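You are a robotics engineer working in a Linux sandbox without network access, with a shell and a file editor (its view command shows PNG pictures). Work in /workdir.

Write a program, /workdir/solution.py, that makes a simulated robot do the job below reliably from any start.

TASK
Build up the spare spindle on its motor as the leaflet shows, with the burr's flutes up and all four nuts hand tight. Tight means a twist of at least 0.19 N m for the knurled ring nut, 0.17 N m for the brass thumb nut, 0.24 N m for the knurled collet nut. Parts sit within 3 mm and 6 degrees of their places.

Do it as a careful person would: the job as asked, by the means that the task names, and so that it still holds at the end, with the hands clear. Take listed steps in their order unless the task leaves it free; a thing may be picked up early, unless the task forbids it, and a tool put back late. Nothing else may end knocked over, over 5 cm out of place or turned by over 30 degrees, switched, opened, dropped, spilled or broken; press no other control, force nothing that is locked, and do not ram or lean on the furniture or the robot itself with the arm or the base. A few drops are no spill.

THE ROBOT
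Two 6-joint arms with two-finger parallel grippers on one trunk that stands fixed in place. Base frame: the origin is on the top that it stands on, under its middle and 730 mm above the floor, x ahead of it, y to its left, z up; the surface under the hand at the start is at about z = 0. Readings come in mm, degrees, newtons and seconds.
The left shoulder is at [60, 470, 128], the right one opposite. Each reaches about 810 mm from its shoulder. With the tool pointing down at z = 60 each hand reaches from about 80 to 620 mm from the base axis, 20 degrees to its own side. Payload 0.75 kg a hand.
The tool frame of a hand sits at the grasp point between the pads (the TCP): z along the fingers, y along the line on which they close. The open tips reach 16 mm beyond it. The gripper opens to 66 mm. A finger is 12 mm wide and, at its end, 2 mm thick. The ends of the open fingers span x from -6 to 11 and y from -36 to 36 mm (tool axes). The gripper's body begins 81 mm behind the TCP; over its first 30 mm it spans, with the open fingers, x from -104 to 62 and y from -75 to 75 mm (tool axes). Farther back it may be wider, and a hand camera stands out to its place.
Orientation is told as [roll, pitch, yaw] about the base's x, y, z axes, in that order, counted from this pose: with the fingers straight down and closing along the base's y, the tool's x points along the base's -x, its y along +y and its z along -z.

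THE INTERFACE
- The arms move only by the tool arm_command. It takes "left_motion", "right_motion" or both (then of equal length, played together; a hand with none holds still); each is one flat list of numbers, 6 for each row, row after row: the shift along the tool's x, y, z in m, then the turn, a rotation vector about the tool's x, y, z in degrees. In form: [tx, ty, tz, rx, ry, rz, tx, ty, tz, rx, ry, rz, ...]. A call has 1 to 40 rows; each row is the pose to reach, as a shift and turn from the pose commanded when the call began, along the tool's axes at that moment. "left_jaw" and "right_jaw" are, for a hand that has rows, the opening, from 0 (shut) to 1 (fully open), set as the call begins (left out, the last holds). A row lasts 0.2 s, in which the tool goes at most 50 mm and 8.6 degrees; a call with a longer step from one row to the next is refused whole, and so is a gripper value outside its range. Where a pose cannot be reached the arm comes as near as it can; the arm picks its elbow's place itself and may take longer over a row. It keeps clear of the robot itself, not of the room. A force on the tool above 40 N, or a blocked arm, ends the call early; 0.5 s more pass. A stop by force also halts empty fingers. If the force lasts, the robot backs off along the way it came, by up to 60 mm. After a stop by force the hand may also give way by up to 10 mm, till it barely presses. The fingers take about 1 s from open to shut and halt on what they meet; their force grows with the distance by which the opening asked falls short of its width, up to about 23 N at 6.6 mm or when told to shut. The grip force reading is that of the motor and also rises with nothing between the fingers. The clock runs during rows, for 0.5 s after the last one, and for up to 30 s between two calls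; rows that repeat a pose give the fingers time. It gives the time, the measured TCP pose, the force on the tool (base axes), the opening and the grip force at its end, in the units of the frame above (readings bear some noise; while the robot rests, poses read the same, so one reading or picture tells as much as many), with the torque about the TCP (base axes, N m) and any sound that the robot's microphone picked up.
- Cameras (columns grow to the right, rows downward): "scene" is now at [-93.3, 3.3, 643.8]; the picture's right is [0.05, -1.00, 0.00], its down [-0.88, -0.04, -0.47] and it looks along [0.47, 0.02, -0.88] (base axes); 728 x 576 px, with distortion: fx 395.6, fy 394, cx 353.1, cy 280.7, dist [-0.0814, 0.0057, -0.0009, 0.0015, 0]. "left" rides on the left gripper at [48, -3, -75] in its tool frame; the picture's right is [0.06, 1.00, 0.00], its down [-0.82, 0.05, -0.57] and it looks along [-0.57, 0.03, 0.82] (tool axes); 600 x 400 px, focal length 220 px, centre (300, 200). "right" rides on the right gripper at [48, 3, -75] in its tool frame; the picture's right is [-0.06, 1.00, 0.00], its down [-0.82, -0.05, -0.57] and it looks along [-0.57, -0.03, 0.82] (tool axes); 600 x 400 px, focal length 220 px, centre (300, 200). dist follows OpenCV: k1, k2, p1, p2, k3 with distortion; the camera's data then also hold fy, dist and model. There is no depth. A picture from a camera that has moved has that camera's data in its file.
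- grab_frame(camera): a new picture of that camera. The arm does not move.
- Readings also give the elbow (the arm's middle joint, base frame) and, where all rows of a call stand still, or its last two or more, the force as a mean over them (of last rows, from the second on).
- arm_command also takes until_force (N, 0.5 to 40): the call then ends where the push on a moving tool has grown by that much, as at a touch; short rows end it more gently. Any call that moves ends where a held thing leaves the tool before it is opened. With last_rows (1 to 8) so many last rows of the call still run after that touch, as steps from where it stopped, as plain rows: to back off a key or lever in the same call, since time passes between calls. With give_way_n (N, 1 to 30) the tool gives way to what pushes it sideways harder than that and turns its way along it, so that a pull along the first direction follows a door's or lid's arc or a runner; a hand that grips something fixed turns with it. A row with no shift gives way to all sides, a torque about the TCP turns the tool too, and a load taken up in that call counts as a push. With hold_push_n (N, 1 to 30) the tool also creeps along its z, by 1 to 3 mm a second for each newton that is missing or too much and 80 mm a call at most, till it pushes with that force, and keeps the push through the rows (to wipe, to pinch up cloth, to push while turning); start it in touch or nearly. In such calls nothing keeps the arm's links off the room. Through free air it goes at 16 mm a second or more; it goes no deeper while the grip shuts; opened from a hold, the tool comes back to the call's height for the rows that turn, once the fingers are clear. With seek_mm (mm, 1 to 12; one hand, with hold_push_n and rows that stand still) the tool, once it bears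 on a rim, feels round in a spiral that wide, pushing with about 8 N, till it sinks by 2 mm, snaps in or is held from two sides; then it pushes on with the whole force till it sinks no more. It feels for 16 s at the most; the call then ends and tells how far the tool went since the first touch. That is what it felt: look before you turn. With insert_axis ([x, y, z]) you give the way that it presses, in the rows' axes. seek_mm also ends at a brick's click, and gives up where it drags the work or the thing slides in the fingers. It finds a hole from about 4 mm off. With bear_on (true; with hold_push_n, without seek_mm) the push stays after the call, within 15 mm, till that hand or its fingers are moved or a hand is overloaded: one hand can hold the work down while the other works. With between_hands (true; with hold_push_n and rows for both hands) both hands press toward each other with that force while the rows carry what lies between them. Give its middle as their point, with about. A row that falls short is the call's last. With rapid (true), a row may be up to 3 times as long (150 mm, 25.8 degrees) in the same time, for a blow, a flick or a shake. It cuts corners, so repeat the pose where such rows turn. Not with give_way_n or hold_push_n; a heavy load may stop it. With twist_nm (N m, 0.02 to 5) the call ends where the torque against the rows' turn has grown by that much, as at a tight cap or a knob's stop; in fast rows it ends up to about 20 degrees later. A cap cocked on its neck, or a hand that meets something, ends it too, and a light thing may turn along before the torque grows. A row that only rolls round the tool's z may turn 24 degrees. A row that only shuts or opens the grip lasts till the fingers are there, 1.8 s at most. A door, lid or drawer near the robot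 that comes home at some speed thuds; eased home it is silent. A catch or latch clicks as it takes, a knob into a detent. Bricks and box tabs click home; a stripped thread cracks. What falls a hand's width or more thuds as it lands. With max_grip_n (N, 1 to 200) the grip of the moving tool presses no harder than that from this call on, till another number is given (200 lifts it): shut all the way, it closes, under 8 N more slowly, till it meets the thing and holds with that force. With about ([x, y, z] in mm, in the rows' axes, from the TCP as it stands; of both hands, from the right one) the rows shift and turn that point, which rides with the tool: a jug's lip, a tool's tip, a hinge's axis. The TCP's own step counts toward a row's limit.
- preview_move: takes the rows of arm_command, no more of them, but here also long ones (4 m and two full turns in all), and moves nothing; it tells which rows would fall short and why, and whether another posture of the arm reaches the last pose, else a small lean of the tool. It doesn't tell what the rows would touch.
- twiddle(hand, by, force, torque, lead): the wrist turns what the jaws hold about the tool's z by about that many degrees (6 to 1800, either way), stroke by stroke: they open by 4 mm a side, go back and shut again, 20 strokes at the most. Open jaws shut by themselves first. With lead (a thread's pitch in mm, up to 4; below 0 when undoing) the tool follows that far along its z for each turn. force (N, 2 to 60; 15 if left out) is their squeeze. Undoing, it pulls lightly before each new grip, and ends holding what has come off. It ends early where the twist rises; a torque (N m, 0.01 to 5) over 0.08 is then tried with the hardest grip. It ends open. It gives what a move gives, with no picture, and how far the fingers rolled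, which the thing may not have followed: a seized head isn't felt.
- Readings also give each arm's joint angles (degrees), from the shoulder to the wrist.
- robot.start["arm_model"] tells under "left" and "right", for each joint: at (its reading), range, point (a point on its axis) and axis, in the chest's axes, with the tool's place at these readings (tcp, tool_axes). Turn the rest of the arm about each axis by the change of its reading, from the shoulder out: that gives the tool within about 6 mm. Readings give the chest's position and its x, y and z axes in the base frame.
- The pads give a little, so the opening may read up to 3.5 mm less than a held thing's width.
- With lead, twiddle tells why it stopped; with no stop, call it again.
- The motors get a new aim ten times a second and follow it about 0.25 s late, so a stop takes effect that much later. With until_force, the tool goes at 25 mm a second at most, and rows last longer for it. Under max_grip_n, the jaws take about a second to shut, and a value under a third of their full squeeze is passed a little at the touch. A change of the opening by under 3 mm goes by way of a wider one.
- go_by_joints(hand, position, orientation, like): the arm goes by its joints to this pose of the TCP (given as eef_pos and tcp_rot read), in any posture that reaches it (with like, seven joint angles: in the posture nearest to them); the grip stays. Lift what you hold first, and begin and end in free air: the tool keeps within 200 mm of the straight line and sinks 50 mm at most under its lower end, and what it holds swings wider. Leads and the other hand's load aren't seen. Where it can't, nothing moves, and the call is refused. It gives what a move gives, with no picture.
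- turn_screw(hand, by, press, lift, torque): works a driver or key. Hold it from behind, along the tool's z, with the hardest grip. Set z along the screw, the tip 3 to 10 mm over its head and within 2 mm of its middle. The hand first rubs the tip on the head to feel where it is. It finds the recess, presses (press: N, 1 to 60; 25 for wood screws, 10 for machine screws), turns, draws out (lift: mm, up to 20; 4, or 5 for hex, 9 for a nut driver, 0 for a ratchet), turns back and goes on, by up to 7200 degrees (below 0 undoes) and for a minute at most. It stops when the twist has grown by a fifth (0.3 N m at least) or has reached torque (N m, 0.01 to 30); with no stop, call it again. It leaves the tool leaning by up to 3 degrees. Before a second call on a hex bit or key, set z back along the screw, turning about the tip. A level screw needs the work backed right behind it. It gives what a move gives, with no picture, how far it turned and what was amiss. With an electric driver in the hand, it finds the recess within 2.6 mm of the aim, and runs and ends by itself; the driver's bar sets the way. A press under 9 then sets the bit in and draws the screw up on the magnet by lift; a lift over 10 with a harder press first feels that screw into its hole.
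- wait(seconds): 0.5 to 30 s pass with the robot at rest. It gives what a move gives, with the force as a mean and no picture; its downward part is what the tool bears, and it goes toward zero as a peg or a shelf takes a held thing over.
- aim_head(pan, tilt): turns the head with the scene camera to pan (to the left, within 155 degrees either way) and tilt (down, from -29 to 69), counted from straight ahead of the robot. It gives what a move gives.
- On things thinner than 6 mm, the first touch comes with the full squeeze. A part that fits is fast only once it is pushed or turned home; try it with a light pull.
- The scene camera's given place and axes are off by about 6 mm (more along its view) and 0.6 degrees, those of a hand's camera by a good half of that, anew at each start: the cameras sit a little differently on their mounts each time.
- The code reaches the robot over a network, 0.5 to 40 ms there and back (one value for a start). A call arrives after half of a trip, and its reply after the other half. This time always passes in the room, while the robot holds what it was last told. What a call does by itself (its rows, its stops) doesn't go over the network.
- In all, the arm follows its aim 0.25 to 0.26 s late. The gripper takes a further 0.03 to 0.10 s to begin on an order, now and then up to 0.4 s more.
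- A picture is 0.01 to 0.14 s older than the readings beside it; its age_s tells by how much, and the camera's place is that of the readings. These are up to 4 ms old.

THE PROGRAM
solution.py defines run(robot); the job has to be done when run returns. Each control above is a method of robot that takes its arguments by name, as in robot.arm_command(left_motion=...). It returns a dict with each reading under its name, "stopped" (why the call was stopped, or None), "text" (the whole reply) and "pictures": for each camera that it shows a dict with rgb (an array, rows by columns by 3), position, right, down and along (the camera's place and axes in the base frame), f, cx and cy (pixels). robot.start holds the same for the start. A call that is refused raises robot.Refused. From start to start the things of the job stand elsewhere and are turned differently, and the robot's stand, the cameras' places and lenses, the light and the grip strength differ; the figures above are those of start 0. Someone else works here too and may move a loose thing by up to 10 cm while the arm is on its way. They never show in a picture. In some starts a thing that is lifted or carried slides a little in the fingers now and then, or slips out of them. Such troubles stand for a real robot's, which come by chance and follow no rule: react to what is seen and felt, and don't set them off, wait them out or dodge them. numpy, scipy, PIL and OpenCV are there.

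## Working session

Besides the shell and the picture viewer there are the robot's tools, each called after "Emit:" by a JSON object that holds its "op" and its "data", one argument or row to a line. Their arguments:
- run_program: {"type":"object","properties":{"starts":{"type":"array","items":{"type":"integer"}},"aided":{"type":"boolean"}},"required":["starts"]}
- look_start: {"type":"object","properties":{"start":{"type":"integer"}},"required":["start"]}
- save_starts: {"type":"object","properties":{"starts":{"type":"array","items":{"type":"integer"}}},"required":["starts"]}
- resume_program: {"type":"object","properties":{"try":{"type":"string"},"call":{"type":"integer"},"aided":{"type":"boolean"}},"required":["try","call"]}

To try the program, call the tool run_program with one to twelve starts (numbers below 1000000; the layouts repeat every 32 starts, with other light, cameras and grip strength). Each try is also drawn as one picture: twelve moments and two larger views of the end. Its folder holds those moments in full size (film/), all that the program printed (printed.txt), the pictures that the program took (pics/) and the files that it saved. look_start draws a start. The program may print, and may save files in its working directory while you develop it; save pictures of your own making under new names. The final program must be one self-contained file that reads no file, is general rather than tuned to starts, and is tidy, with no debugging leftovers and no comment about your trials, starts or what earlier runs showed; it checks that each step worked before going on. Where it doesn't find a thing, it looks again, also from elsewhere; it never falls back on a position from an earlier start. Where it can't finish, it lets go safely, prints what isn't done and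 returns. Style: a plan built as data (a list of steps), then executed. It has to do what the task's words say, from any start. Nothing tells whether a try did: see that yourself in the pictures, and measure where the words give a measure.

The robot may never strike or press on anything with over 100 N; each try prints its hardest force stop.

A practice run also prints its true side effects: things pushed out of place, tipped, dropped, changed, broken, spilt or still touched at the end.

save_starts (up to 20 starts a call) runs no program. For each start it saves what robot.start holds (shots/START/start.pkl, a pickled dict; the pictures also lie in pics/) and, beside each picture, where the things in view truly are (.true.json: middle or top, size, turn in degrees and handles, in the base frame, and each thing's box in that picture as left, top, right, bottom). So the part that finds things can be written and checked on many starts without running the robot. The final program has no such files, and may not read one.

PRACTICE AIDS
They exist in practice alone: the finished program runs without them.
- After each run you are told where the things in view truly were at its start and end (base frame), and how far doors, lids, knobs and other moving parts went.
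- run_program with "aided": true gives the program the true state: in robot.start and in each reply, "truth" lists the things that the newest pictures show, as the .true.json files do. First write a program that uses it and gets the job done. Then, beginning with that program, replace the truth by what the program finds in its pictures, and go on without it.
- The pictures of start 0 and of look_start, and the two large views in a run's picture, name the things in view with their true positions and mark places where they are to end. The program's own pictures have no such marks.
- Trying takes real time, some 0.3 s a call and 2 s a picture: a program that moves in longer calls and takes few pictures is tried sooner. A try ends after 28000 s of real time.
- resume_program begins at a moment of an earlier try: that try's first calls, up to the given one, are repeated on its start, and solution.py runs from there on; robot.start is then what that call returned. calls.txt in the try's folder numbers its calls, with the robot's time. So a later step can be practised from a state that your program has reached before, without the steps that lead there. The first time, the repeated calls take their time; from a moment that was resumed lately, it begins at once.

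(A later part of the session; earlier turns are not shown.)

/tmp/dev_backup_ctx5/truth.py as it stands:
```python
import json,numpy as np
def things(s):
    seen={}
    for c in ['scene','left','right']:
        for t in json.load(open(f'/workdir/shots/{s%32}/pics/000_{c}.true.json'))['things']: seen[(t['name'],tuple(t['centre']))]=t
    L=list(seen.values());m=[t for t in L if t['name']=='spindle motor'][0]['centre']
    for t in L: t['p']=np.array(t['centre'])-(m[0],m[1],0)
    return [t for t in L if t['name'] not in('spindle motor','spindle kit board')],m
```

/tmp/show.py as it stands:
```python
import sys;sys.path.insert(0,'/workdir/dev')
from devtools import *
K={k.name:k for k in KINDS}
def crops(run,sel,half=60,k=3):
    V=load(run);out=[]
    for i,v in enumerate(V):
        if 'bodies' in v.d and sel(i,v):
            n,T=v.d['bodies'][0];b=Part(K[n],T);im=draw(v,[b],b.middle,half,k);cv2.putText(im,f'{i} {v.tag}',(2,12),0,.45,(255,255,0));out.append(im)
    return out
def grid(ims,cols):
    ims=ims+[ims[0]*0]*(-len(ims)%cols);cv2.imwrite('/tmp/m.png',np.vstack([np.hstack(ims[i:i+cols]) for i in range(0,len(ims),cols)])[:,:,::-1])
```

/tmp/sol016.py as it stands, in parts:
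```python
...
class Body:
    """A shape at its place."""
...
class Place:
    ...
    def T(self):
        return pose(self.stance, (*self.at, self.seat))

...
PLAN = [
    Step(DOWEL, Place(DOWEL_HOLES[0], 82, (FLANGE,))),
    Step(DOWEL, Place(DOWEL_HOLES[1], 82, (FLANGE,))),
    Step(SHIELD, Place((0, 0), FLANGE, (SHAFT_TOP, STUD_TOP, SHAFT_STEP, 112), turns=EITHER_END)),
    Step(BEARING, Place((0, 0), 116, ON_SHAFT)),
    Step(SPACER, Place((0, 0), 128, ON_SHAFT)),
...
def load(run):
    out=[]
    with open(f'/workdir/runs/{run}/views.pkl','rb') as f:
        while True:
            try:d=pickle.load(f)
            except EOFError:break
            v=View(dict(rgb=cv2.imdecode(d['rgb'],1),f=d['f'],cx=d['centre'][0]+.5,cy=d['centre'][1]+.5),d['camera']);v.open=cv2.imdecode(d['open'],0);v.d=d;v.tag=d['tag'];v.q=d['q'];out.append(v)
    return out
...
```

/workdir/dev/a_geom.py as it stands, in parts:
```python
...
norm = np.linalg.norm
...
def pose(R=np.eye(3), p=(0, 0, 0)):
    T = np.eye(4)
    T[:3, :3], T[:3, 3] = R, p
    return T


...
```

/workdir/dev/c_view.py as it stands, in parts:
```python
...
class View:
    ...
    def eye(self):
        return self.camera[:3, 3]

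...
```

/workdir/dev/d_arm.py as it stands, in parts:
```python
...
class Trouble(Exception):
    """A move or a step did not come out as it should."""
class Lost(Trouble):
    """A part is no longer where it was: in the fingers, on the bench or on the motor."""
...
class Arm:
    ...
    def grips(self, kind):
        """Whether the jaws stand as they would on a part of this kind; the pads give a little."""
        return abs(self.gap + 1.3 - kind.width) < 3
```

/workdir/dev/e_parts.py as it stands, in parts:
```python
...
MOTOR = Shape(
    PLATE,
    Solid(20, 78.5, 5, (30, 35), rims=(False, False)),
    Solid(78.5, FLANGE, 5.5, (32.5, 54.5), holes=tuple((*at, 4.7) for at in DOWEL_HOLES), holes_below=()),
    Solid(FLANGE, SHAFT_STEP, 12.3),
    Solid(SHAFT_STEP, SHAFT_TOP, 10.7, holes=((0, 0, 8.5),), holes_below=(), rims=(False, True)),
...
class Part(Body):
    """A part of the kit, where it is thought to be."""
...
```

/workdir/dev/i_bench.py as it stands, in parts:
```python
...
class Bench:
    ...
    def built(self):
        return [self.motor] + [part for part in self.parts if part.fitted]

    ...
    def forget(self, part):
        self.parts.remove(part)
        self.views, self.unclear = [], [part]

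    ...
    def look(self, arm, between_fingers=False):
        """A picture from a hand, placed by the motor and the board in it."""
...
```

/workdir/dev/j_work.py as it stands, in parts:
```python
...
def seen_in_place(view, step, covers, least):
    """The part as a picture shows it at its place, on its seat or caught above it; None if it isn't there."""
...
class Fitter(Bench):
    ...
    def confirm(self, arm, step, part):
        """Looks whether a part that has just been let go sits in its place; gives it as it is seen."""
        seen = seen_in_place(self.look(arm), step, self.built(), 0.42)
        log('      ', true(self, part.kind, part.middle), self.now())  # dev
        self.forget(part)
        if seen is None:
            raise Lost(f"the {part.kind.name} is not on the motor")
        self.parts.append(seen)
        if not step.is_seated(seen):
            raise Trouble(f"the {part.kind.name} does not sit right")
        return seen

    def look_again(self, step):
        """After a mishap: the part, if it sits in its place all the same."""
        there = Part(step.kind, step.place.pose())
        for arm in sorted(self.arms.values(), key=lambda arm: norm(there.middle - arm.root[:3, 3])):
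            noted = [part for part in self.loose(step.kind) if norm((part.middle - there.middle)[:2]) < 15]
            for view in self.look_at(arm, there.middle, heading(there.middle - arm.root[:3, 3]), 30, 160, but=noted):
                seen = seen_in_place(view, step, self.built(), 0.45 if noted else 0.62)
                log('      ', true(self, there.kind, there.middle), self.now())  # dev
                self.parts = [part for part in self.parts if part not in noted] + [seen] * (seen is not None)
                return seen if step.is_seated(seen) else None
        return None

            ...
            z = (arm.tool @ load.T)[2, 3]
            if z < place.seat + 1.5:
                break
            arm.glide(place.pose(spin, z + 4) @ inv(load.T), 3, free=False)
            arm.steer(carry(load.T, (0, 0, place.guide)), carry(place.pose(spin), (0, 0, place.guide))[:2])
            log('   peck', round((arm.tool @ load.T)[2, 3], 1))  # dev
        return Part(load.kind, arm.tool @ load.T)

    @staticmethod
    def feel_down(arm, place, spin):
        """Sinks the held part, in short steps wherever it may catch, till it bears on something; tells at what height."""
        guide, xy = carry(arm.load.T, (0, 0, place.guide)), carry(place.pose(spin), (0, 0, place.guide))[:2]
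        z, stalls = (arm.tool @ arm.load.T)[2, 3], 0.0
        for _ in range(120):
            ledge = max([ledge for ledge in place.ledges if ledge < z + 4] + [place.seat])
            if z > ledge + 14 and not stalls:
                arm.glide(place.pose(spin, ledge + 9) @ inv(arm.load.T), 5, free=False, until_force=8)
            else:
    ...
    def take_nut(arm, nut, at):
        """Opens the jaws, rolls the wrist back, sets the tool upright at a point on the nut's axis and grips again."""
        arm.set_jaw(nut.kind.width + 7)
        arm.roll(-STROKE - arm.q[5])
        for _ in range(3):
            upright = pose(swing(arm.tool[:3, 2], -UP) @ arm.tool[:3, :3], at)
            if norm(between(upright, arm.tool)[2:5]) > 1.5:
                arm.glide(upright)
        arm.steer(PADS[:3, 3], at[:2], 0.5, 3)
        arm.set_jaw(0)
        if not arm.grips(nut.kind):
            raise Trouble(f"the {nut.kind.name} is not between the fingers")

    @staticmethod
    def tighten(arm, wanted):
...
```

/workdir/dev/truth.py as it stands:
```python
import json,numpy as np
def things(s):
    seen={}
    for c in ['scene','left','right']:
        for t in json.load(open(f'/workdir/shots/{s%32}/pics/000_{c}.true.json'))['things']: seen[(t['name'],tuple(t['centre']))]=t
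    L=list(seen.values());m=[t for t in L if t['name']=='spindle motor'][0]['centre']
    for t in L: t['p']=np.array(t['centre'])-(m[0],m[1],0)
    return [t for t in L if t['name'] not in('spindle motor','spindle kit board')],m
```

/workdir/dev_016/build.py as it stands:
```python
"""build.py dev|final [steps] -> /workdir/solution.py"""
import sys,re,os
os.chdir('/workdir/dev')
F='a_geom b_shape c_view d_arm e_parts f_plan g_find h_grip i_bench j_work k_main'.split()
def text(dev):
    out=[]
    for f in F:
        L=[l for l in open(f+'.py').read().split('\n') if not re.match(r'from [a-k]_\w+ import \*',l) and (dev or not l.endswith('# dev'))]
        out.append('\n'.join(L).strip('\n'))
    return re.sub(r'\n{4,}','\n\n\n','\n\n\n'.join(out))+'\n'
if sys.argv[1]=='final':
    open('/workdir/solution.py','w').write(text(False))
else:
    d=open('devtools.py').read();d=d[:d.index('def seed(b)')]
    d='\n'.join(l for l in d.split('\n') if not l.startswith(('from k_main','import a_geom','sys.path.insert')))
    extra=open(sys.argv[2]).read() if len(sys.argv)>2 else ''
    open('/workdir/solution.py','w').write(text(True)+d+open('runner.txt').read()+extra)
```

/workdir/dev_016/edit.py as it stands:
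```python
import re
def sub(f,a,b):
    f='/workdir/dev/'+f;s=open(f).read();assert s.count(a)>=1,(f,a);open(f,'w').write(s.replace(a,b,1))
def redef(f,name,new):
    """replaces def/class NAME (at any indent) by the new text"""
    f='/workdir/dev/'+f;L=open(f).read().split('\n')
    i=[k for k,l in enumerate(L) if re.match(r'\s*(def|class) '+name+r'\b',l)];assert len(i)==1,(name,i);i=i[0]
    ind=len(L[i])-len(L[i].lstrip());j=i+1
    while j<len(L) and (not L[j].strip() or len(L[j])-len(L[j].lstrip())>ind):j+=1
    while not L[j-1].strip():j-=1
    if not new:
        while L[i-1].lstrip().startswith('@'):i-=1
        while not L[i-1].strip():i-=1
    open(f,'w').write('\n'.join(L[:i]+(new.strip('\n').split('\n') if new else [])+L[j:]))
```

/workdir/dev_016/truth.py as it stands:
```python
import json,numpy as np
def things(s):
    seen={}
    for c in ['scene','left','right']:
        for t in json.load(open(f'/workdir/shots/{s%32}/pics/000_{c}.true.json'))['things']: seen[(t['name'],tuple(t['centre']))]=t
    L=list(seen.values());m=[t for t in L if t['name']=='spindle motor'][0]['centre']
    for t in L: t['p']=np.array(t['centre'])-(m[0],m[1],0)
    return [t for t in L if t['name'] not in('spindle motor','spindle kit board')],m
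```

```bash
cd /workdir/dev; export OPENBLAS_NUM_THREADS=1; cat /tmp/pa.txt | tail -5; N=22 timeout 250 python why.py 28 bearing "(-213,308)"; python - <<'E'
import sys;sys.path.insert(0,'/workdir/dev')
from truth import things
L,m=things(28)
for t in L:
    if t['p'][1]>100:print(t['name'],t['p'],t['tilt'])
E
```

```text
16   steel dowel         [ 162. -262.] 0 | r c9.7 lean 40 world 40
16   brass thumb nut     [95. 43.] 0 | l c6.4 lean -10 world 10 to [-183.   60.] 0 | r c0.3 lean -0 world 0
16   knurled collet nut  [ 171. -299.] 90 | r c19.6 lean -90 world 0 to [ -33. -170.] 90 SLOWROUTE 4 | r c11.1 lean 50 world 42
layout 16 -290.0 77
20   end shield          [-82. 386.] 6 | l c11.4 lean 30 world 34
[-213.  308.    6.] 0.0 [array([ 188., -301.,    6.]), array([ 188., -301.,    0.])] [-230.  440.  128.]
189 pinches
1.6 left az -85 lean 140 [-84.   9. 138.   1.  74.   1.] tips -1.4 fix rest -28.7 nose housing back 10.0 rig
1.7 left az -90 lean -40 [-86.   8. 138.   2.  74.   2.] tips 0.6 fix rest -27.1 nose housing back 10.0 rig
1.7 left az -75 lean -40 [-79.   8. 138.  -3.  74.  -2.] tips 0.6 fix rest -25.3 nose housing back 10.0 rig
1.7 left az -70 lean 140 [-76.   8. 138.  -4.  74.  -4.] tips -1.4 fix rest -20.4 nose housing back 10.0 rig
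1.8 left az -100 lean 140 [-92.   8. 138.   6.  73.   5.] tips -1.4 fix rest -28.6 nose housing back 10.0 rig
1.8 left az -105 lean -40 [-94.   8. 139.   7.  74.   6.] tips 0.6 fix rest -19.8 nose housing back 10.0 rig
1.8 left az -60 lean -40 [-71.   7. 139.  -7.  74.  -6.] tips 0.6 fix rest -0.9 nose housing back 10.0 rig
1.9 left az -85 lean 150 [-84.   0. 143.   1.  67.   1.] tips -0.9 fix rest -12.8 nose housing back 10.0 rig
1.9 left az -55 lean 140 [-69.   8. 139.  -9.  73.  -8.] tips -1.4 fix rest 5.7 rig back 10.0 rig
1.9 left az -85 lean 130 [-84.  17. 132.   1.  81.   1.] tips -1.7 fix rest -26.7 nose housing back 0.2 nose housing
1.9 left az -115 lean 140 [-99.   7. 140.  11.  72.   9.] tips -1.4 fix rest -2.1 nose housing back 10.0 rig
1.9 left az -90 lean -50 [-87.  16. 133.   3.  81.   2.] tips 0.3 fix rest -27.0 nose housing back -4.8 nose housing
1.9 left az -75 lean -50 [-78.  16. 133.  -3.  81.  -2.] tips 0.3 fix rest -26.3 nose housing back 10.0 rig
2.0 left az -70 lean 150 [-77.  -0. 143.  -4.  67.  -5.] tips -0.9 fix rest -9.6 nose housing back 10.0 rig
2.0 left az -70 lean 130 [-76.  17. 133.  -4.  81.  -3.] tips -1.7 fix rest -20.8 nose housing back 8.7 nose housing
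2.0 left az -120 lean -40 [-102.    6.  140.   12.   72.   10.] tips 0.6 fix rest 5.8 nose housing back 10.0 rig
2.0 left az -45 lean -40 [-63.   6. 140. -12.  72. -11.] tips 0.6 fix rest 7.7 rig back 10.0 rig
2.0 left az -100 lean 130 [-92.  16. 133.   6.  80.   4.] tips -1.7 fix rest -25.7 nose housing back -4.7 nose housing
2.0 left az -100 lean 150 [-90.  -0. 143.   5.  67.   6.] tips -0.9 fix rest -13.7 nose housing back 10.0 rig
2.1 left az -105 lean -50 [-95.  16. 134.   8.  80.   5.] tips 0.3 fix rest -20.0 nose housing back 1.9 nose housing
2.1 left az -60 lean -50 [-70.  16. 134.  -8.  80.  -5.] tips 0.3 fix rest -6.8 fix back 6.4 nose housing
2.1 left az -55 lean 130 [-67.  16. 134. -10.  79.  -6.] tips -1.7 fix rest -8.8 fix back 3.5 nose housing
end shield [ 36. 169.  23.] 0
ball bearing [-213.  308.    6.] 0
ball bearing [213. 182.   6.] 0
brass spacer [ 13. 351.  15.] 28
nose housing [-206.  170.   29.] 90
```

```bash
cd /tmp; export OPENBLAS_NUM_THREADS=1; cat > /tmp/t5.py <<'E'
from show import *
import builtins
builtins.log=lambda*a:None;builtins.keep=lambda*a,**k:None
import j_work
j_work.log=builtins.log;j_work.keep=builtins.keep
for run in ('016_start1','016_start18','016_start42'):
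    V=[v for v in load(run) if v.tag=='after'];built=[Body(MOTOR,np.eye(4))];i=0;out=[]
    for v in V:
        n=v.d['bodies'][0][0];T=v.d['bodies'][0][1]
        c=[k for k,s in enumerate(PLAN) if s.kind.name==n and norm(T[:2,3]-s.place.at)<8 and abs(T[2,3]-s.place.seat)<10]
        if not c:continue
        k=c[0];built=[Body(MOTOR,np.eye(4))]+[Part(s.kind,s.place.pose(0,s.thread and s.thread.home)) for s in PLAN[:k]]
        def sh(step,cov):
            best=0
            for least in np.arange(0.2,1.1,.05):
                p=seen_in_place(v,step,cov,least)
                if p is None:break
                best=least;z=p.T[2,3]
            return f'{best:.2f}@{z:.0f}' if best else '-'
        me=sh(PLAN[k],built)
        nx=sh(PLAN[k+1],built+[Part(PLAN[k].kind,PLAN[k].place.pose(0,PLAN[k].thread and PLAN[k].thread.home))]) if k+1<len(PLAN) else ''
        out.append(f'{n[-9:]} {me} next {nx}')
    print(run,' | '.join(out))
E
timeout 550 python t5.py
```

```text
016_start1 eel dowel 0.95@82 next - | eel dowel 1.00@82 next 0.20@207 | nd shield 0.85@94 next 0.35@192 | l bearing 0.85@116 next 0.40@128 | ss spacer 0.85@128 next 0.40@144 | l bearing 0.90@144 next 0.65@156 |  ring nut 0.95@161 next 0.25@104 |  ring nut 0.85@156 next 0.30@198 | e housing 0.85@103 next 0.30@186 | thumb nut 0.95@180 next 0.35@180 | thumb nut 0.90@180 next 0.30@194 | dust ring 0.95@181 next 0.30@201 | ng collet 0.75@202 next - | ming burr 0.85@201 next 0.35@207 | ollet nut 0.85@213 next  | ollet nut 0.85@209 next 
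016_start18 eel dowel 0.85@82 next - | eel dowel 0.95@82 next 0.35@140 | nd shield 0.80@94 next 0.35@149 | l bearing 1.05@116 next 0.50@146 | ss spacer 0.90@128 next 0.45@144 | l bearing 0.95@144 next 0.70@156 |  ring nut 0.95@161 next 0.25@198 |  ring nut 0.90@156 next 0.25@204 | e housing 0.85@104 next 0.30@179 | thumb nut 0.85@180 next 0.40@180 | thumb nut 0.95@183 next 0.35@191 | dust ring 0.95@180 next 0.25@202 | ng collet 0.90@201 next 0.35@201 | ming burr 0.65@201 next 0.40@212 | ollet nut 0.80@213 next  | ollet nut 0.85@209 next 
016_start42 eel dowel 0.85@82 next - | eel dowel 0.75@82 next 0.35@94 | nd shield 0.85@94 next 0.40@184 | l bearing 0.85@116 next 0.40@128 | ss spacer 0.90@128 next 0.40@144 | l bearing 0.90@144 next 0.65@155 |  ring nut 0.95@161 next 0.25@186 |  ring nut 0.95@157 next 0.25@180 | e housing 0.90@103 next 0.30@180 | thumb nut 0.90@180 next 0.25@180 | thumb nut 0.70@179 next 0.30@191 | dust ring 0.90@180 next 0.25@202 | ng collet 0.75@202 next 0.35@201 | ming burr 0.80@201 next 0.25@215 | ollet nut 0.85@213 next  | ollet nut 0.85@209 next 
```

```bash
cd /workdir/dev; export OPENBLAS_NUM_THREADS=1; cat > /tmp/e2.py <<'E'
import sys;sys.path.insert(0,'/workdir/dev')
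from edit import *
sub('j_work.py','seen_in_place(self.look(arm), step, self.built(), 0.42)','seen_in_place(self.look(arm), step, self.built(), 0.53)')
sub('j_work.py','0.45 if noted else 0.62)','0.55 if noted else 0.73)')
sub('j_work.py','''    @staticmethod
    def take_nut(arm, nut, at):''','''    def take_nut(self, arm, nut, at):''')
sub('j_work.py','''        if not arm.grips(nut.kind):
            raise Trouble(f"the {nut.kind.name} is not between the fingers")
''','''        if not arm.grips(nut.kind):
            self.forget(nut)
            raise Lost(f"the {nut.kind.name} is not between the fingers")
''')
E
grep -n "0.53)\|0.55 if noted" j_work.py || python /tmp/e2.py; grep -n "0.53)\|0.55 if noted\|def take_nut" j_work.py; grep -n "def sweep\|CONVINCING" i_bench.py; python build.py dev && cd /tmp && python -c "
import sys;sys.path.insert(0,'/workdir');import solution;print('built ok')"; tail -4 /tmp/pa.txt; pgrep -fa plantest
```

```text
137:        seen = seen_in_place(self.look(arm), step, self.built(), 0.53)
153:                seen = seen_in_place(view, step, self.built(), 0.55 if noted else 0.73)
351:    def take_nut(self, arm, nut, at):
16:CONVINCING = 22           # a score that no stray edges reach from close by
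137:    def sweep(self, arm, swerve):
205:                plain = found.flat and found.tilt < 3 and (found.kind.either_way or found.score > 2 * CONVINCING)
206:                if found.share > SURE and found.score > CONVINCING and (plain or len(views) > 1) or found.score < 2:
208:        if found.share < 0.45 or found.score < CONVINCING:
built ok
16   brass thumb nut     [95. 43.] 0 | l c6.4 lean -10 world 10 to [-183.   60.] 0 | r c0.3 lean -0 world 0
16   knurled collet nut  [ 171. -299.] 90 | r c19.6 lean -90 world 0 to [ -33. -170.] 90 SLOWROUTE 4 | r c11.1 lean 50 world 42
layout 16 -290.0 77
20   end shield          [-82. 386.] 6 | l c11.4 lean 30 world 34
```

Emit:
{"op": "run_program", "data": {
  "starts": [8,27,0,2,4,9,14,16,20,23,28,29],
  "aided": true
}}

```text
start 8: the simulator could not run this start; take another

start 27: the program ran to its end; ended at 1577 s after 806 calls; force stops 0; side effects: none; picture: runs/018_start27/film.png
truly, at the start (base frame, mm): steel dowel middle [161.0, -106.0, 27.0], turned 17.0 degrees; steel dowel middle [258.0, -306.0, 27.0], turned -14.0 degrees; end shield middle [254.0, 341.0, 23.0], turned -33.0 degrees; ball bearing middle [384.0, 74.0, 6.0], turned -116.0 degrees; ball bearing middle [465.0, 233.0, 6.0], turned 87.0 degrees; brass spacer middle [37.0, 323.0, 8.0], turned 130.0 degrees; nose housing middle [100.0, 221.0, 50.0], turned -48.0 degrees; dust ring middle [332.0, -284.0, 17.0], turned 87.0 degrees; spring collet middle [134.0, -229.0, 26.0], turned 154.0 degrees; gold trimming burr middle [285.0, -260.0, 43.0], turned -90.0 degrees; knurled ring nut middle [331.0, -144.0, 18.0], turned 171.0 degrees; brass thumb nut middle [211.0, -131.0, 20.0], turned 106.0 degrees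; brass thumb nut middle [230.0, -73.0, 20.0], turned -98.0 degrees; knurled collet nut middle [243.0, -264.0, 24.0], turned 37.0 degrees; spindle motor middle [190.0, 30.0, 114.0], turned -90.0 degrees; spindle kit board middle [205.0, 30.0, 12.0], turned -90.0 degrees
truly, at the end (base frame, mm): steel dowel middle [218.0, 58.0, 97.0], turned 67.0 degrees; steel dowel middle [161.0, 2.0, 97.0], turned -91.0 degrees; end shield middle [190.0, 30.0, 105.0], turned -91.0 degrees; nose housing middle [189.0, 30.0, 142.0], turned -91.0 degrees; dust ring middle [190.0, 30.0, 185.0], turned 166.0 degrees; spring collet middle [190.0, 31.0, 215.0], turned 152.0 degrees; gold trimming burr middle [190.0, 31.0, 233.0], turned -55.0 degrees; brass thumb nut middle [189.0, -19.0, 188.0], turned -164.0 degrees; brass thumb nut middle [190.0, 79.0, 188.0], turned 149.0 degrees; knurled collet nut middle [190.0, 30.0, 220.0], turned 114.0 degrees; spindle leaflet middle [478.0, -250.0, 133.0], turned -88.0 degrees; yellow tray middle [370.0, -755.0, 27.0], turned -90.0 degrees
The spindle is built up.

start 0: the program ran to its end; ended at 2150 s after 1164 calls; force stops 0; side effects: none; picture: runs/018_start0/film.png
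truly, at the start (base frame, mm): steel dowel middle [431.0, 133.0, 15.0], turned -173.0 degrees; steel dowel middle [237.0, -265.0, 27.0], turned 54.0 degrees; end shield middle [315.0, 195.0, 23.0], turned -90.0 degrees; ball bearing middle [369.0, 316.0, 18.0], turned 41.0 degrees; ball bearing middle [275.0, 453.0, 6.0], turned -129.0 degrees; brass spacer middle [421.0, 240.0, 8.0], turned 28.0 degrees; nose housing middle [188.0, 225.0, 50.0], turned 150.0 degrees; dust ring middle [342.0, 41.0, 17.0], turned 95.0 degrees; spring collet middle [280.0, -180.0, 26.0], turned -89.0 degrees; gold trimming burr middle [335.0, -260.0, 43.0], turned -90.0 degrees; knurled ring nut middle [182.0, -289.0, 18.0], turned 91.0 degrees; brass thumb nut middle [255.0, -350.0, 8.0], turned 137.0 degrees; brass thumb nut middle [179.0, -66.0, 20.0], turned -8.0 degrees; knurled collet nut middle [370.0, -34.0, 24.0], turned -29.0 degrees; spindle motor middle [240.0, 30.0, 114.0], turned -90.0 degrees; spindle kit board middle [255.0, 30.0, 12.0], turned -90.0 degrees
truly, at the end (base frame, mm): steel dowel middle [270.0, 57.0, 97.0], turned 72.0 degrees; steel dowel middle [212.0, 3.0, 97.0], turned 73.0 degrees; end shield middle [241.0, 29.0, 105.0], turned -92.0 degrees; nose housing middle [240.0, 29.0, 142.0], turned -93.0 degrees; dust ring middle [240.0, 30.0, 186.0], turned 161.0 degrees; spring collet middle [241.0, 29.0, 215.0], turned -120.0 degrees; gold trimming burr middle [241.0, 29.0, 233.0], turned -52.0 degrees; brass thumb nut middle [239.0, -19.0, 188.0], turned 64.0 degrees; brass thumb nut middle [243.0, 79.0, 187.0], turned -133.0 degrees; knurled collet nut middle [241.0, 30.0, 220.0], turned -118.0 degrees; spindle leaflet middle [526.0, -280.0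, 133.0], turned -91.0 degrees; yellow tray middle [420.0, -755.0, 27.0], turned -90.0 degrees
The spindle is built up.

start 2: the program ran to its end; ended at 1731 s after 915 calls; force stops 0; side effects: none; picture: runs/018_start2/film.png
truly, at the start (base frame, mm): steel dowel middle [466.0, 10.0, 15.0], turned -178.0 degrees; steel dowel middle [461.0, 44.0, 15.0], turned -133.0 degrees; end shield middle [430.0, 177.0, 23.0], turned -75.0 degrees; ball bearing middle [232.0, 422.0, 6.0], turned -59.0 degrees; ball bearing middle [234.0, 285.0, 18.0], turned -180.0 degrees; brass spacer middle [447.0, 329.0, 15.0], turned -58.0 degrees; nose housing middle [131.0, 229.0, 38.0], turned -32.0 degrees; dust ring middle [198.0, -255.0, 17.0], turned 10.0 degrees; spring collet middle [416.0, -72.0, 26.0], turned 28.0 degrees; gold trimming burr middle [385.0, -260.0, 43.0], turned -90.0 degrees; knurled ring nut middle [352.0, -368.0, 6.0], turned 116.0 degrees; brass thumb nut middle [241.0, 179.0, 20.0], turned -82.0 degrees; brass thumb nut middle [140.0, -176.0, 8.0], turned -56.0 degrees; knurled collet nut middle [263.0, -303.0, 24.0], turned -51.0 degrees; spindle motor middle [290.0, 30.0, 114.0], turned -90.0 degrees; spindle kit board middle [305.0, 30.0, 12.0], turned -90.0 degrees
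truly, at the end (base frame, mm): steel dowel middle [260.0, 2.0, 97.0], turned 144.0 degrees; steel dowel middle [316.0, 58.0, 97.0], turned 123.0 degrees; end shield middle [288.0, 30.0, 105.0], turned -90.0 degrees; nose housing middle [288.0, 30.0, 142.0], turned -91.0 degrees; dust ring middle [288.0, 30.0, 185.0], turned -32.0 degrees; spring collet middle [289.0, 30.0, 215.0], turned 52.0 degrees; gold trimming burr middle [289.0, 29.0, 233.0], turned -95.0 degrees; brass thumb nut middle [289.0, 79.0, 188.0], turned -155.0 degrees; brass thumb nut middle [288.0, -19.0, 188.0], turned -9.0 degrees; knurled collet nut middle [288.0, 30.0, 220.0], turned -5.0 degrees; spindle leaflet middle [574.0, -246.0, 133.0], turned -92.0 degrees
The spindle is built up.

start 4: the program ran to its end; ended at 1654 s after 862 calls; force stops 0; side effects: none; picture: runs/018_start4/film.png
truly, at the start (base frame, mm): steel dowel middle [426.0, -49.0, 27.0], turned 51.0 degrees; steel dowel middle [357.0, -206.0, 27.0], turned 19.0 degrees; end shield middle [481.0, 171.0, 18.0], turned 136.0 degrees; ball bearing middle [431.0, 53.0, 18.0], turned -174.0 degrees; ball bearing middle [220.0, 402.0, 6.0], turned -146.0 degrees; brass spacer middle [252.0, 277.0, 20.0], turned -55.0 degrees; nose housing middle [478.0, 397.0, 29.0], turned -51.0 degrees; dust ring middle [380.0, -320.0, 13.0], turned 37.0 degrees; spring collet middle [268.0, -65.0, 26.0], turned 76.0 degrees; gold trimming burr middle [385.0, -260.0, 43.0], turned -90.0 degrees; knurled ring nut middle [236.0, 188.0, 18.0], turned -36.0 degrees; brass thumb nut middle [326.0, -166.0, 20.0], turned 20.0 degrees; brass thumb nut middle [314.0, -305.0, 20.0], turned 9.0 degrees; knurled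 collet nut middle [148.0, -218.0, 12.0], turned -144.0 degrees; spindle motor middle [290.0, 30.0, 114.0], turned -90.0 degrees; spindle kit board middle [305.0, 30.0, 12.0], turned -90.0 degrees
truly, at the end (base frame, mm): steel dowel middle [264.0, -1.0, 97.0], turned -13.0 degrees; end shield middle [294.0, 24.0, 105.0], turned 84.0 degrees; nose housing middle [294.0, 24.0, 142.0], turned -97.0 degrees; dust ring middle [294.0, 24.0, 185.0], turned -167.0 degrees; spring collet middle [294.0, 24.0, 215.0], turned 33.0 degrees; gold trimming burr middle [294.0, 23.0, 233.0], turned -25.0 degrees; brass thumb nut middle [299.0, 73.0, 187.0], turned -57.0 degrees; brass thumb nut middle [289.0, -25.0, 188.0], turned -108.0 degrees; knurled collet nut middle [294.0, 24.0, 220.0], turned -155.0 degrees; spindle leaflet middle [567.0, -274.0, 133.0], turned -87.0 degrees
The spindle is built up.

start 9: the program ran to its end; ended at 1840 s after 939 calls; force stops 0; side effects: none; picture: runs/018_start9/film.png
truly, at the start (base frame, mm): steel dowel middle [140.0, -178.0, 15.0], turned -112.0 degrees; steel dowel middle [201.0, -150.0, 27.0], turned 58.0 degrees; end shield middle [459.0, 52.0, 20.0], turned 34.0 degrees; ball bearing middle [65.0, 224.0, 6.0], turned 168.0 degrees; ball bearing middle [499.0, 179.0, 6.0], turned -18.0 degrees; brass spacer middle [376.0, 245.0, 20.0], turned 5.0 degrees; nose housing middle [308.0, 413.0, 38.0], turned -89.0 degrees; dust ring middle [261.0, -192.0, 17.0], turned -34.0 degrees; spring collet middle [345.0, -334.0, 8.0], turned -26.0 degrees; gold trimming burr middle [385.0, -260.0, 43.0], turned -90.0 degrees; knurled ring nut middle [193.0, -218.0, 18.0], turned -116.0 degrees;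 brass thumb nut middle [352.0, 149.0, 20.0], turned 82.0 degrees; brass thumb nut middle [160.0, 130.0, 11.0], turned -88.0 degrees; knurled collet nut middle [269.0, -336.0, 15.0], turned -180.0 degrees; spindle motor middle [290.0, 30.0, 114.0], turned -90.0 degrees; spindle kit board middle [305.0, 30.0, 12.0], turned -90.0 degrees
truly, at the end (base frame, mm): steel dowel middle [317.0, 57.0, 97.0], turned -58.0 degrees; end shield middle [289.0, 30.0, 105.0], turned 88.0 degrees; nose housing middle [289.0, 30.0, 142.0], turned -92.0 degrees; dust ring middle [289.0, 30.0, 185.0], turned -70.0 degrees; spring collet middle [289.0, 30.0, 215.0], turned 84.0 degrees; gold trimming burr middle [288.0, 30.0, 233.0], turned -96.0 degrees; brass thumb nut middle [290.0, 79.0, 187.0], turned -18.0 degrees; brass thumb nut middle [288.0, -19.0, 188.0], turned 72.0 degrees; knurled collet nut middle [289.0, 30.0, 220.0], turned 44.0 degrees; spindle leaflet middle [561.0, -274.0, 133.0], turned -86.0 degrees
The spindle is built up.

start 14: the program ran to its end; ended at 1777 s after 864 calls; force stops 0; side effects: none; picture: runs/018_start14/film.png
truly, at the start (base frame, mm): steel dowel middle [354.0, -287.0, 27.0], turned -127.0 degrees; steel dowel middle [452.0, -234.0, 4.0], turned -91.0 degrees; end shield middle [473.0, 303.0, 19.0], turned -31.0 degrees; ball bearing middle [412.0, 44.0, 18.0], turned -113.0 degrees; ball bearing middle [156.0, 191.0, 12.0], turned 155.0 degrees; brass spacer middle [454.0, 185.0, 8.0], turned 178.0 degrees; nose housing middle [254.0, 435.0, 29.0], turned -173.0 degrees; dust ring middle [242.0, -324.0, 12.0], turned 170.0 degrees; spring collet middle [438.0, -344.0, 14.0], turned -16.0 degrees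; gold trimming burr middle [385.0, -260.0, 43.0], turned -90.0 degrees; knurled ring nut middle [228.0, -246.0, 18.0], turned -35.0 degrees; brass thumb nut middle [273.0, -93.0, 20.0], turned -70.0 degrees; brass thumb nut middle [308.0, -186.0, 20.0], turned -147.0 degrees; knurled collet nut middle [252.0, -174.0, 24.0], turned -64.0 degrees; spindle motor middle [290.0, 30.0, 114.0], turned -90.0 degrees; spindle kit board middle [305.0, 30.0, 12.0], turned -90.0 degrees
truly, at the end (base frame, mm): steel dowel middle [261.0, 1.0, 97.0], turned -169.0 degrees; steel dowel middle [318.0, 56.0, 97.0], turned 126.0 degrees; end shield middle [290.0, 29.0, 105.0], turned -91.0 degrees; nose housing middle [289.0, 29.0, 142.0], turned 88.0 degrees; dust ring middle [289.0, 29.0, 185.0], turned -29.0 degrees; spring collet middle [289.0, 29.0, 215.0], turned 4.0 degrees; gold trimming burr middle [290.0, 29.0, 233.0], turned -20.0 degrees; brass thumb nut middle [290.0, 78.0, 187.0], turned -134.0 degrees; brass thumb nut middle [289.0, -20.0, 188.0], turned 4.0 degrees; knurled collet nut middle [289.0, 29.0, 220.0], turned -65.0 degrees; spindle leaflet middle [567.0, -297.0, 133.0], turned -89.0 degrees
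The spindle is built up.

start 16: the simulator could not run this start; take another

start 20: the program ran to its end; ended at 981 s after 375 calls; force stops 0; side effects: none; picture: runs/018_start20/film.png
truly, at the start (base frame, mm): steel dowel middle [266.0, -308.0, 27.0], turned -15.0 degrees; steel dowel middle [303.0, -83.0, 27.0], turned 26.0 degrees; end shield middle [208.0, 416.0, 18.0], turned 42.0 degrees; ball bearing middle [332.0, 392.0, 12.0], turned 167.0 degrees; ball bearing middle [577.0, 239.0, 6.0], turned -164.0 degrees; brass spacer middle [403.0, 414.0, 8.0], turned -127.0 degrees; nose housing middle [92.0, 113.0, 29.0], turned 111.0 degrees; dust ring middle [277.0, -257.0, 17.0], turned 89.0 degrees; spring collet middle [388.0, -297.0, 26.0], turned 140.0 degrees; gold trimming burr middle [385.0, -260.0, 43.0], turned -90.0 degrees; knurled ring nut middle [126.0, -244.0, 6.0], turned -135.0 degrees; brass thumb nut middle [424.0, -16.0, 20.0], turned 152.0 degrees; brass thumb nut middle [449.0, -238.0, 11.0], turned -91.0 degrees; knurled collet nut middle [288.0, -348.0, 12.0], turned -77.0 degrees; spindle motor middle [290.0, 30.0, 114.0], turned -90.0 degrees; spindle kit board middle [305.0, 30.0, 12.0], turned -90.0 degrees
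truly, at the end (base frame, mm): steel dowel middle [262.0, 2.0, 97.0], turned 34.0 degrees; steel dowel middle [318.0, 58.0, 97.0], turned -106.0 degrees; end shield middle [540.0, 208.0, 19.0], turned 108.0 degrees; ball bearing middle [332.0, 392.0, 12.0], turned 167.0 degrees; ball bearing middle [577.0, 239.0, 6.0], turned -164.0 degrees; brass spacer middle [403.0, 414.0, 8.0], turned -127.0 degrees; nose housing middle [92.0, 113.0, 29.0], turned 111.0 degrees; dust ring middle [277.0, -257.0, 17.0], turned 89.0 degrees; spring collet middle [388.0, -297.0, 26.0], turned 140.0 degrees; gold trimming burr middle [385.0, -260.0, 43.0], turned -90.0 degrees; knurled ring nut middle [126.0, -244.0, 6.0], turned -135.0 degrees; brass thumb nut middle [424.0, -16.0, 20.0], turned 152.0 degrees; brass thumb nut middle [449.0, -238.0, 11.0], turned -91.0 degrees; knurled collet nut middle [288.0, -348.0, 12.0], turned -77.0 degrees; spindle leaflet middle [575.0, -274.0, 133.0], turned -91.0 degrees
Stopped: the end shield could not be fitted (the end shield is nowhere to be seen).
Not done: end shield, ball bearing, brass spacer, ball bearing, knurled ring nut, nose housing, brass thumb nut, brass thumb nut, dust ring, spring collet, gold trimming burr, knurled collet nut.

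start 23: the program ran to its end; ended at 3267 s after 1233 calls; force stops 1, the hardest at 40 N; side effects: none; picture: runs/018_start23/film.png
truly, at the start (base frame, mm): steel dowel middle [451.0, -83.0, 4.0], turned 90.0 degrees; steel dowel middle [185.0, 99.0, 27.0], turned -135.0 degrees; end shield middle [146.0, 236.0, 19.0], turned 61.0 degrees; ball bearing middle [207.0, 413.0, 6.0], turned -26.0 degrees; ball bearing middle [471.0, 421.0, 6.0], turned -160.0 degrees; brass spacer middle [469.0, 316.0, 8.0], turned -149.0 degrees; nose housing middle [502.0, 10.0, 29.0], turned 83.0 degrees; dust ring middle [439.0, -269.0, 15.0], turned -127.0 degrees; spring collet middle [160.0, -138.0, 8.0], turned -98.0 degrees; gold trimming burr middle [385.0, -260.0, 43.0], turned -90.0 degrees; knurled ring nut middle [256.0, -251.0, 18.0], turned 22.0 degrees; brass thumb nut middle [194.0, -188.0, 20.0], turned 39.0 degrees; brass thumb nut middle [268.0, -340.0, 8.0], turned 62.0 degrees; knurled collet nut middle [412.0, -333.0, 12.0], turned -127.0 degrees; spindle motor middle [290.0, 30.0, 114.0], turned -90.0 degrees; spindle kit board middle [305.0, 30.0, 12.0], turned -90.0 degrees
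truly, at the end (base frame, mm): steel dowel middle [262.0, 2.0, 97.0], turned -128.0 degrees; end shield middle [290.0, 30.0, 105.0], turned 90.0 degrees; nose housing middle [290.0, 30.0, 142.0], turned 89.0 degrees; dust ring middle [440.0, -269.0, 15.0], turned -128.0 degrees; spring collet middle [160.0, -138.0, 8.0], turned -98.0 degrees; gold trimming burr middle [385.0, -260.0, 43.0], turned -90.0 degrees; brass thumb nut middle [288.0, 138.0, 20.0], turned 172.0 degrees; brass thumb nut middle [320.0, 117.0, 20.0], turned 82.0 degrees; knurled collet nut middle [412.0, -333.0, 12.0], turned -127.0 degrees; spindle leaflet middle [574.0, -270.0, 133.0], turned -90.0 degrees
Stopped: the brass thumb nut could not be fitted (the brass thumb nut is not between the fingers).
Not done: brass thumb nut, brass thumb nut, dust ring, spring collet, gold trimming burr, knurled collet nut.

start 28: the program ran to its end; ended at 687 s after 433 calls; force stops 0; side effects: sp shield is still touched; picture: runs/018_start28/film.png
truly, at the start (base frame, mm): steel dowel middle [201.0, -43.0, 27.0], turned 55.0 degrees; steel dowel middle [168.0, 105.0, 15.0], turned -147.0 degrees; end shield middle [326.0, 199.0, 23.0], turned -171.0 degrees; ball bearing middle [77.0, 338.0, 6.0], turned 25.0 degrees; ball bearing middle [503.0, 212.0, 6.0], turned 53.0 degrees; brass spacer middle [303.0, 381.0, 15.0], turned 170.0 degrees; nose housing middle [84.0, 200.0, 29.0], turned 104.0 degrees; dust ring middle [170.0, -195.0, 15.0], turned -81.0 degrees; spring collet middle [449.0, -65.0, 8.0], turned 92.0 degrees; gold trimming burr middle [385.0, -260.0, 43.0], turned -90.0 degrees; knurled ring nut middle [272.0, -176.0, 18.0], turned 38.0 degrees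; brass thumb nut middle [425.0, -267.0, 20.0], turned -66.0 degrees; brass thumb nut middle [446.0, -171.0, 8.0], turned 166.0 degrees; knurled collet nut middle [335.0, -231.0, 24.0], turned 125.0 degrees; spindle motor middle [290.0, 30.0, 114.0], turned -90.0 degrees; spindle kit board middle [305.0, 30.0, 12.0], turned -90.0 degrees
truly, at the end (base frame, mm): steel dowel middle [262.0, 3.0, 97.0], turned 1.0 degrees; end shield middle [290.0, 31.0, 105.0], turned 90.0 degrees; nose housing middle [290.0, 30.0, 142.0], turned -90.0 degrees; dust ring middle [170.0, -194.0, 15.0], turned -81.0 degrees; spring collet middle [449.0, -65.0, 8.0], turned 91.0 degrees; gold trimming burr middle [385.0, -260.0, 43.0], turned -90.0 degrees; brass thumb nut middle [425.0, -267.0, 20.0], turned -66.0 degrees; brass thumb nut middle [446.0, -171.0, 8.0], turned 166.0 degrees; knurled collet nut middle [335.0, -231.0, 24.0], turned 125.0 degrees; spindle motor middle [290.0, 30.0, 114.0], turned -90.0 degrees; spindle kit board middle [305.0, 30.0, 12.0], turned -90.0 degrees; spindle leaflet middle [574.0, -270.0, 133.0], turned -90.0 degrees
Stopped: the brass thumb nut could not be fitted (no free way for the left arm).
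Not done: brass thumb nut, brass thumb nut, dust ring, spring collet, gold trimming burr, knurled collet nut.

start 29: the program ran to its end; ended at 1865 s after 899 calls; force stops 0; side effects: none; picture: runs/018_start29/film.png
truly, at the start (base frame, mm): steel dowel middle [349.0, -357.0, 15.0], turned -25.0 degrees; steel dowel middle [300.0, -186.0, 27.0], turned -68.0 degrees; end shield middle [315.0, 195.0, 23.0], turned -90.0 degrees; ball bearing middle [432.0, -49.0, 6.0], turned -71.0 degrees; ball bearing middle [403.0, 419.0, 6.0], turned 71.0 degrees; brass spacer middle [232.0, 386.0, 14.0], turned -117.0 degrees; nose housing middle [459.0, 211.0, 28.0], turned -86.0 degrees; dust ring middle [76.0, -126.0, 5.0], turned -159.0 degrees; spring collet middle [400.0, 66.0, 8.0], turned 80.0 degrees; gold trimming burr middle [335.0, -260.0, 43.0], turned -90.0 degrees; knurled ring nut middle [208.0, 199.0, 18.0], turned 180.0 degrees; brass thumb nut middle [344.0, -14.0, 20.0], turned 147.0 degrees; brass thumb nut middle [84.0, -200.0, 8.0], turned 32.0 degrees; knurled collet nut middle [167.0, -187.0, 24.0], turned 162.0 degrees; spindle leaflet middle [507.0, -319.0, 133.0], turned -89.0 degrees; spindle motor middle [240.0, 30.0, 114.0], turned -90.0 degrees
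truly, at the end (base frame, mm): steel dowel middle [268.0, 58.0, 97.0], turned -169.0 degrees; end shield middle [240.0, 31.0, 105.0], turned -91.0 degrees; nose housing middle [240.0, 31.0, 142.0], turned 89.0 degrees; dust ring middle [240.0, 30.0, 185.0], turned -115.0 degrees; spring collet middle [240.0, 31.0, 215.0], turned -90.0 degrees; gold trimming burr middle [240.0, 31.0, 233.0], turned -66.0 degrees; brass thumb nut middle [239.0, -19.0, 188.0], turned -173.0 degrees; brass thumb nut middle [240.0, 79.0, 188.0], turned 55.0 degrees; knurled collet nut middle [240.0, 30.0, 220.0], turned 149.0 degrees; spindle leaflet middle [507.0, -319.0, 133.0], turned -89.0 degrees
The spindle is built up.
```

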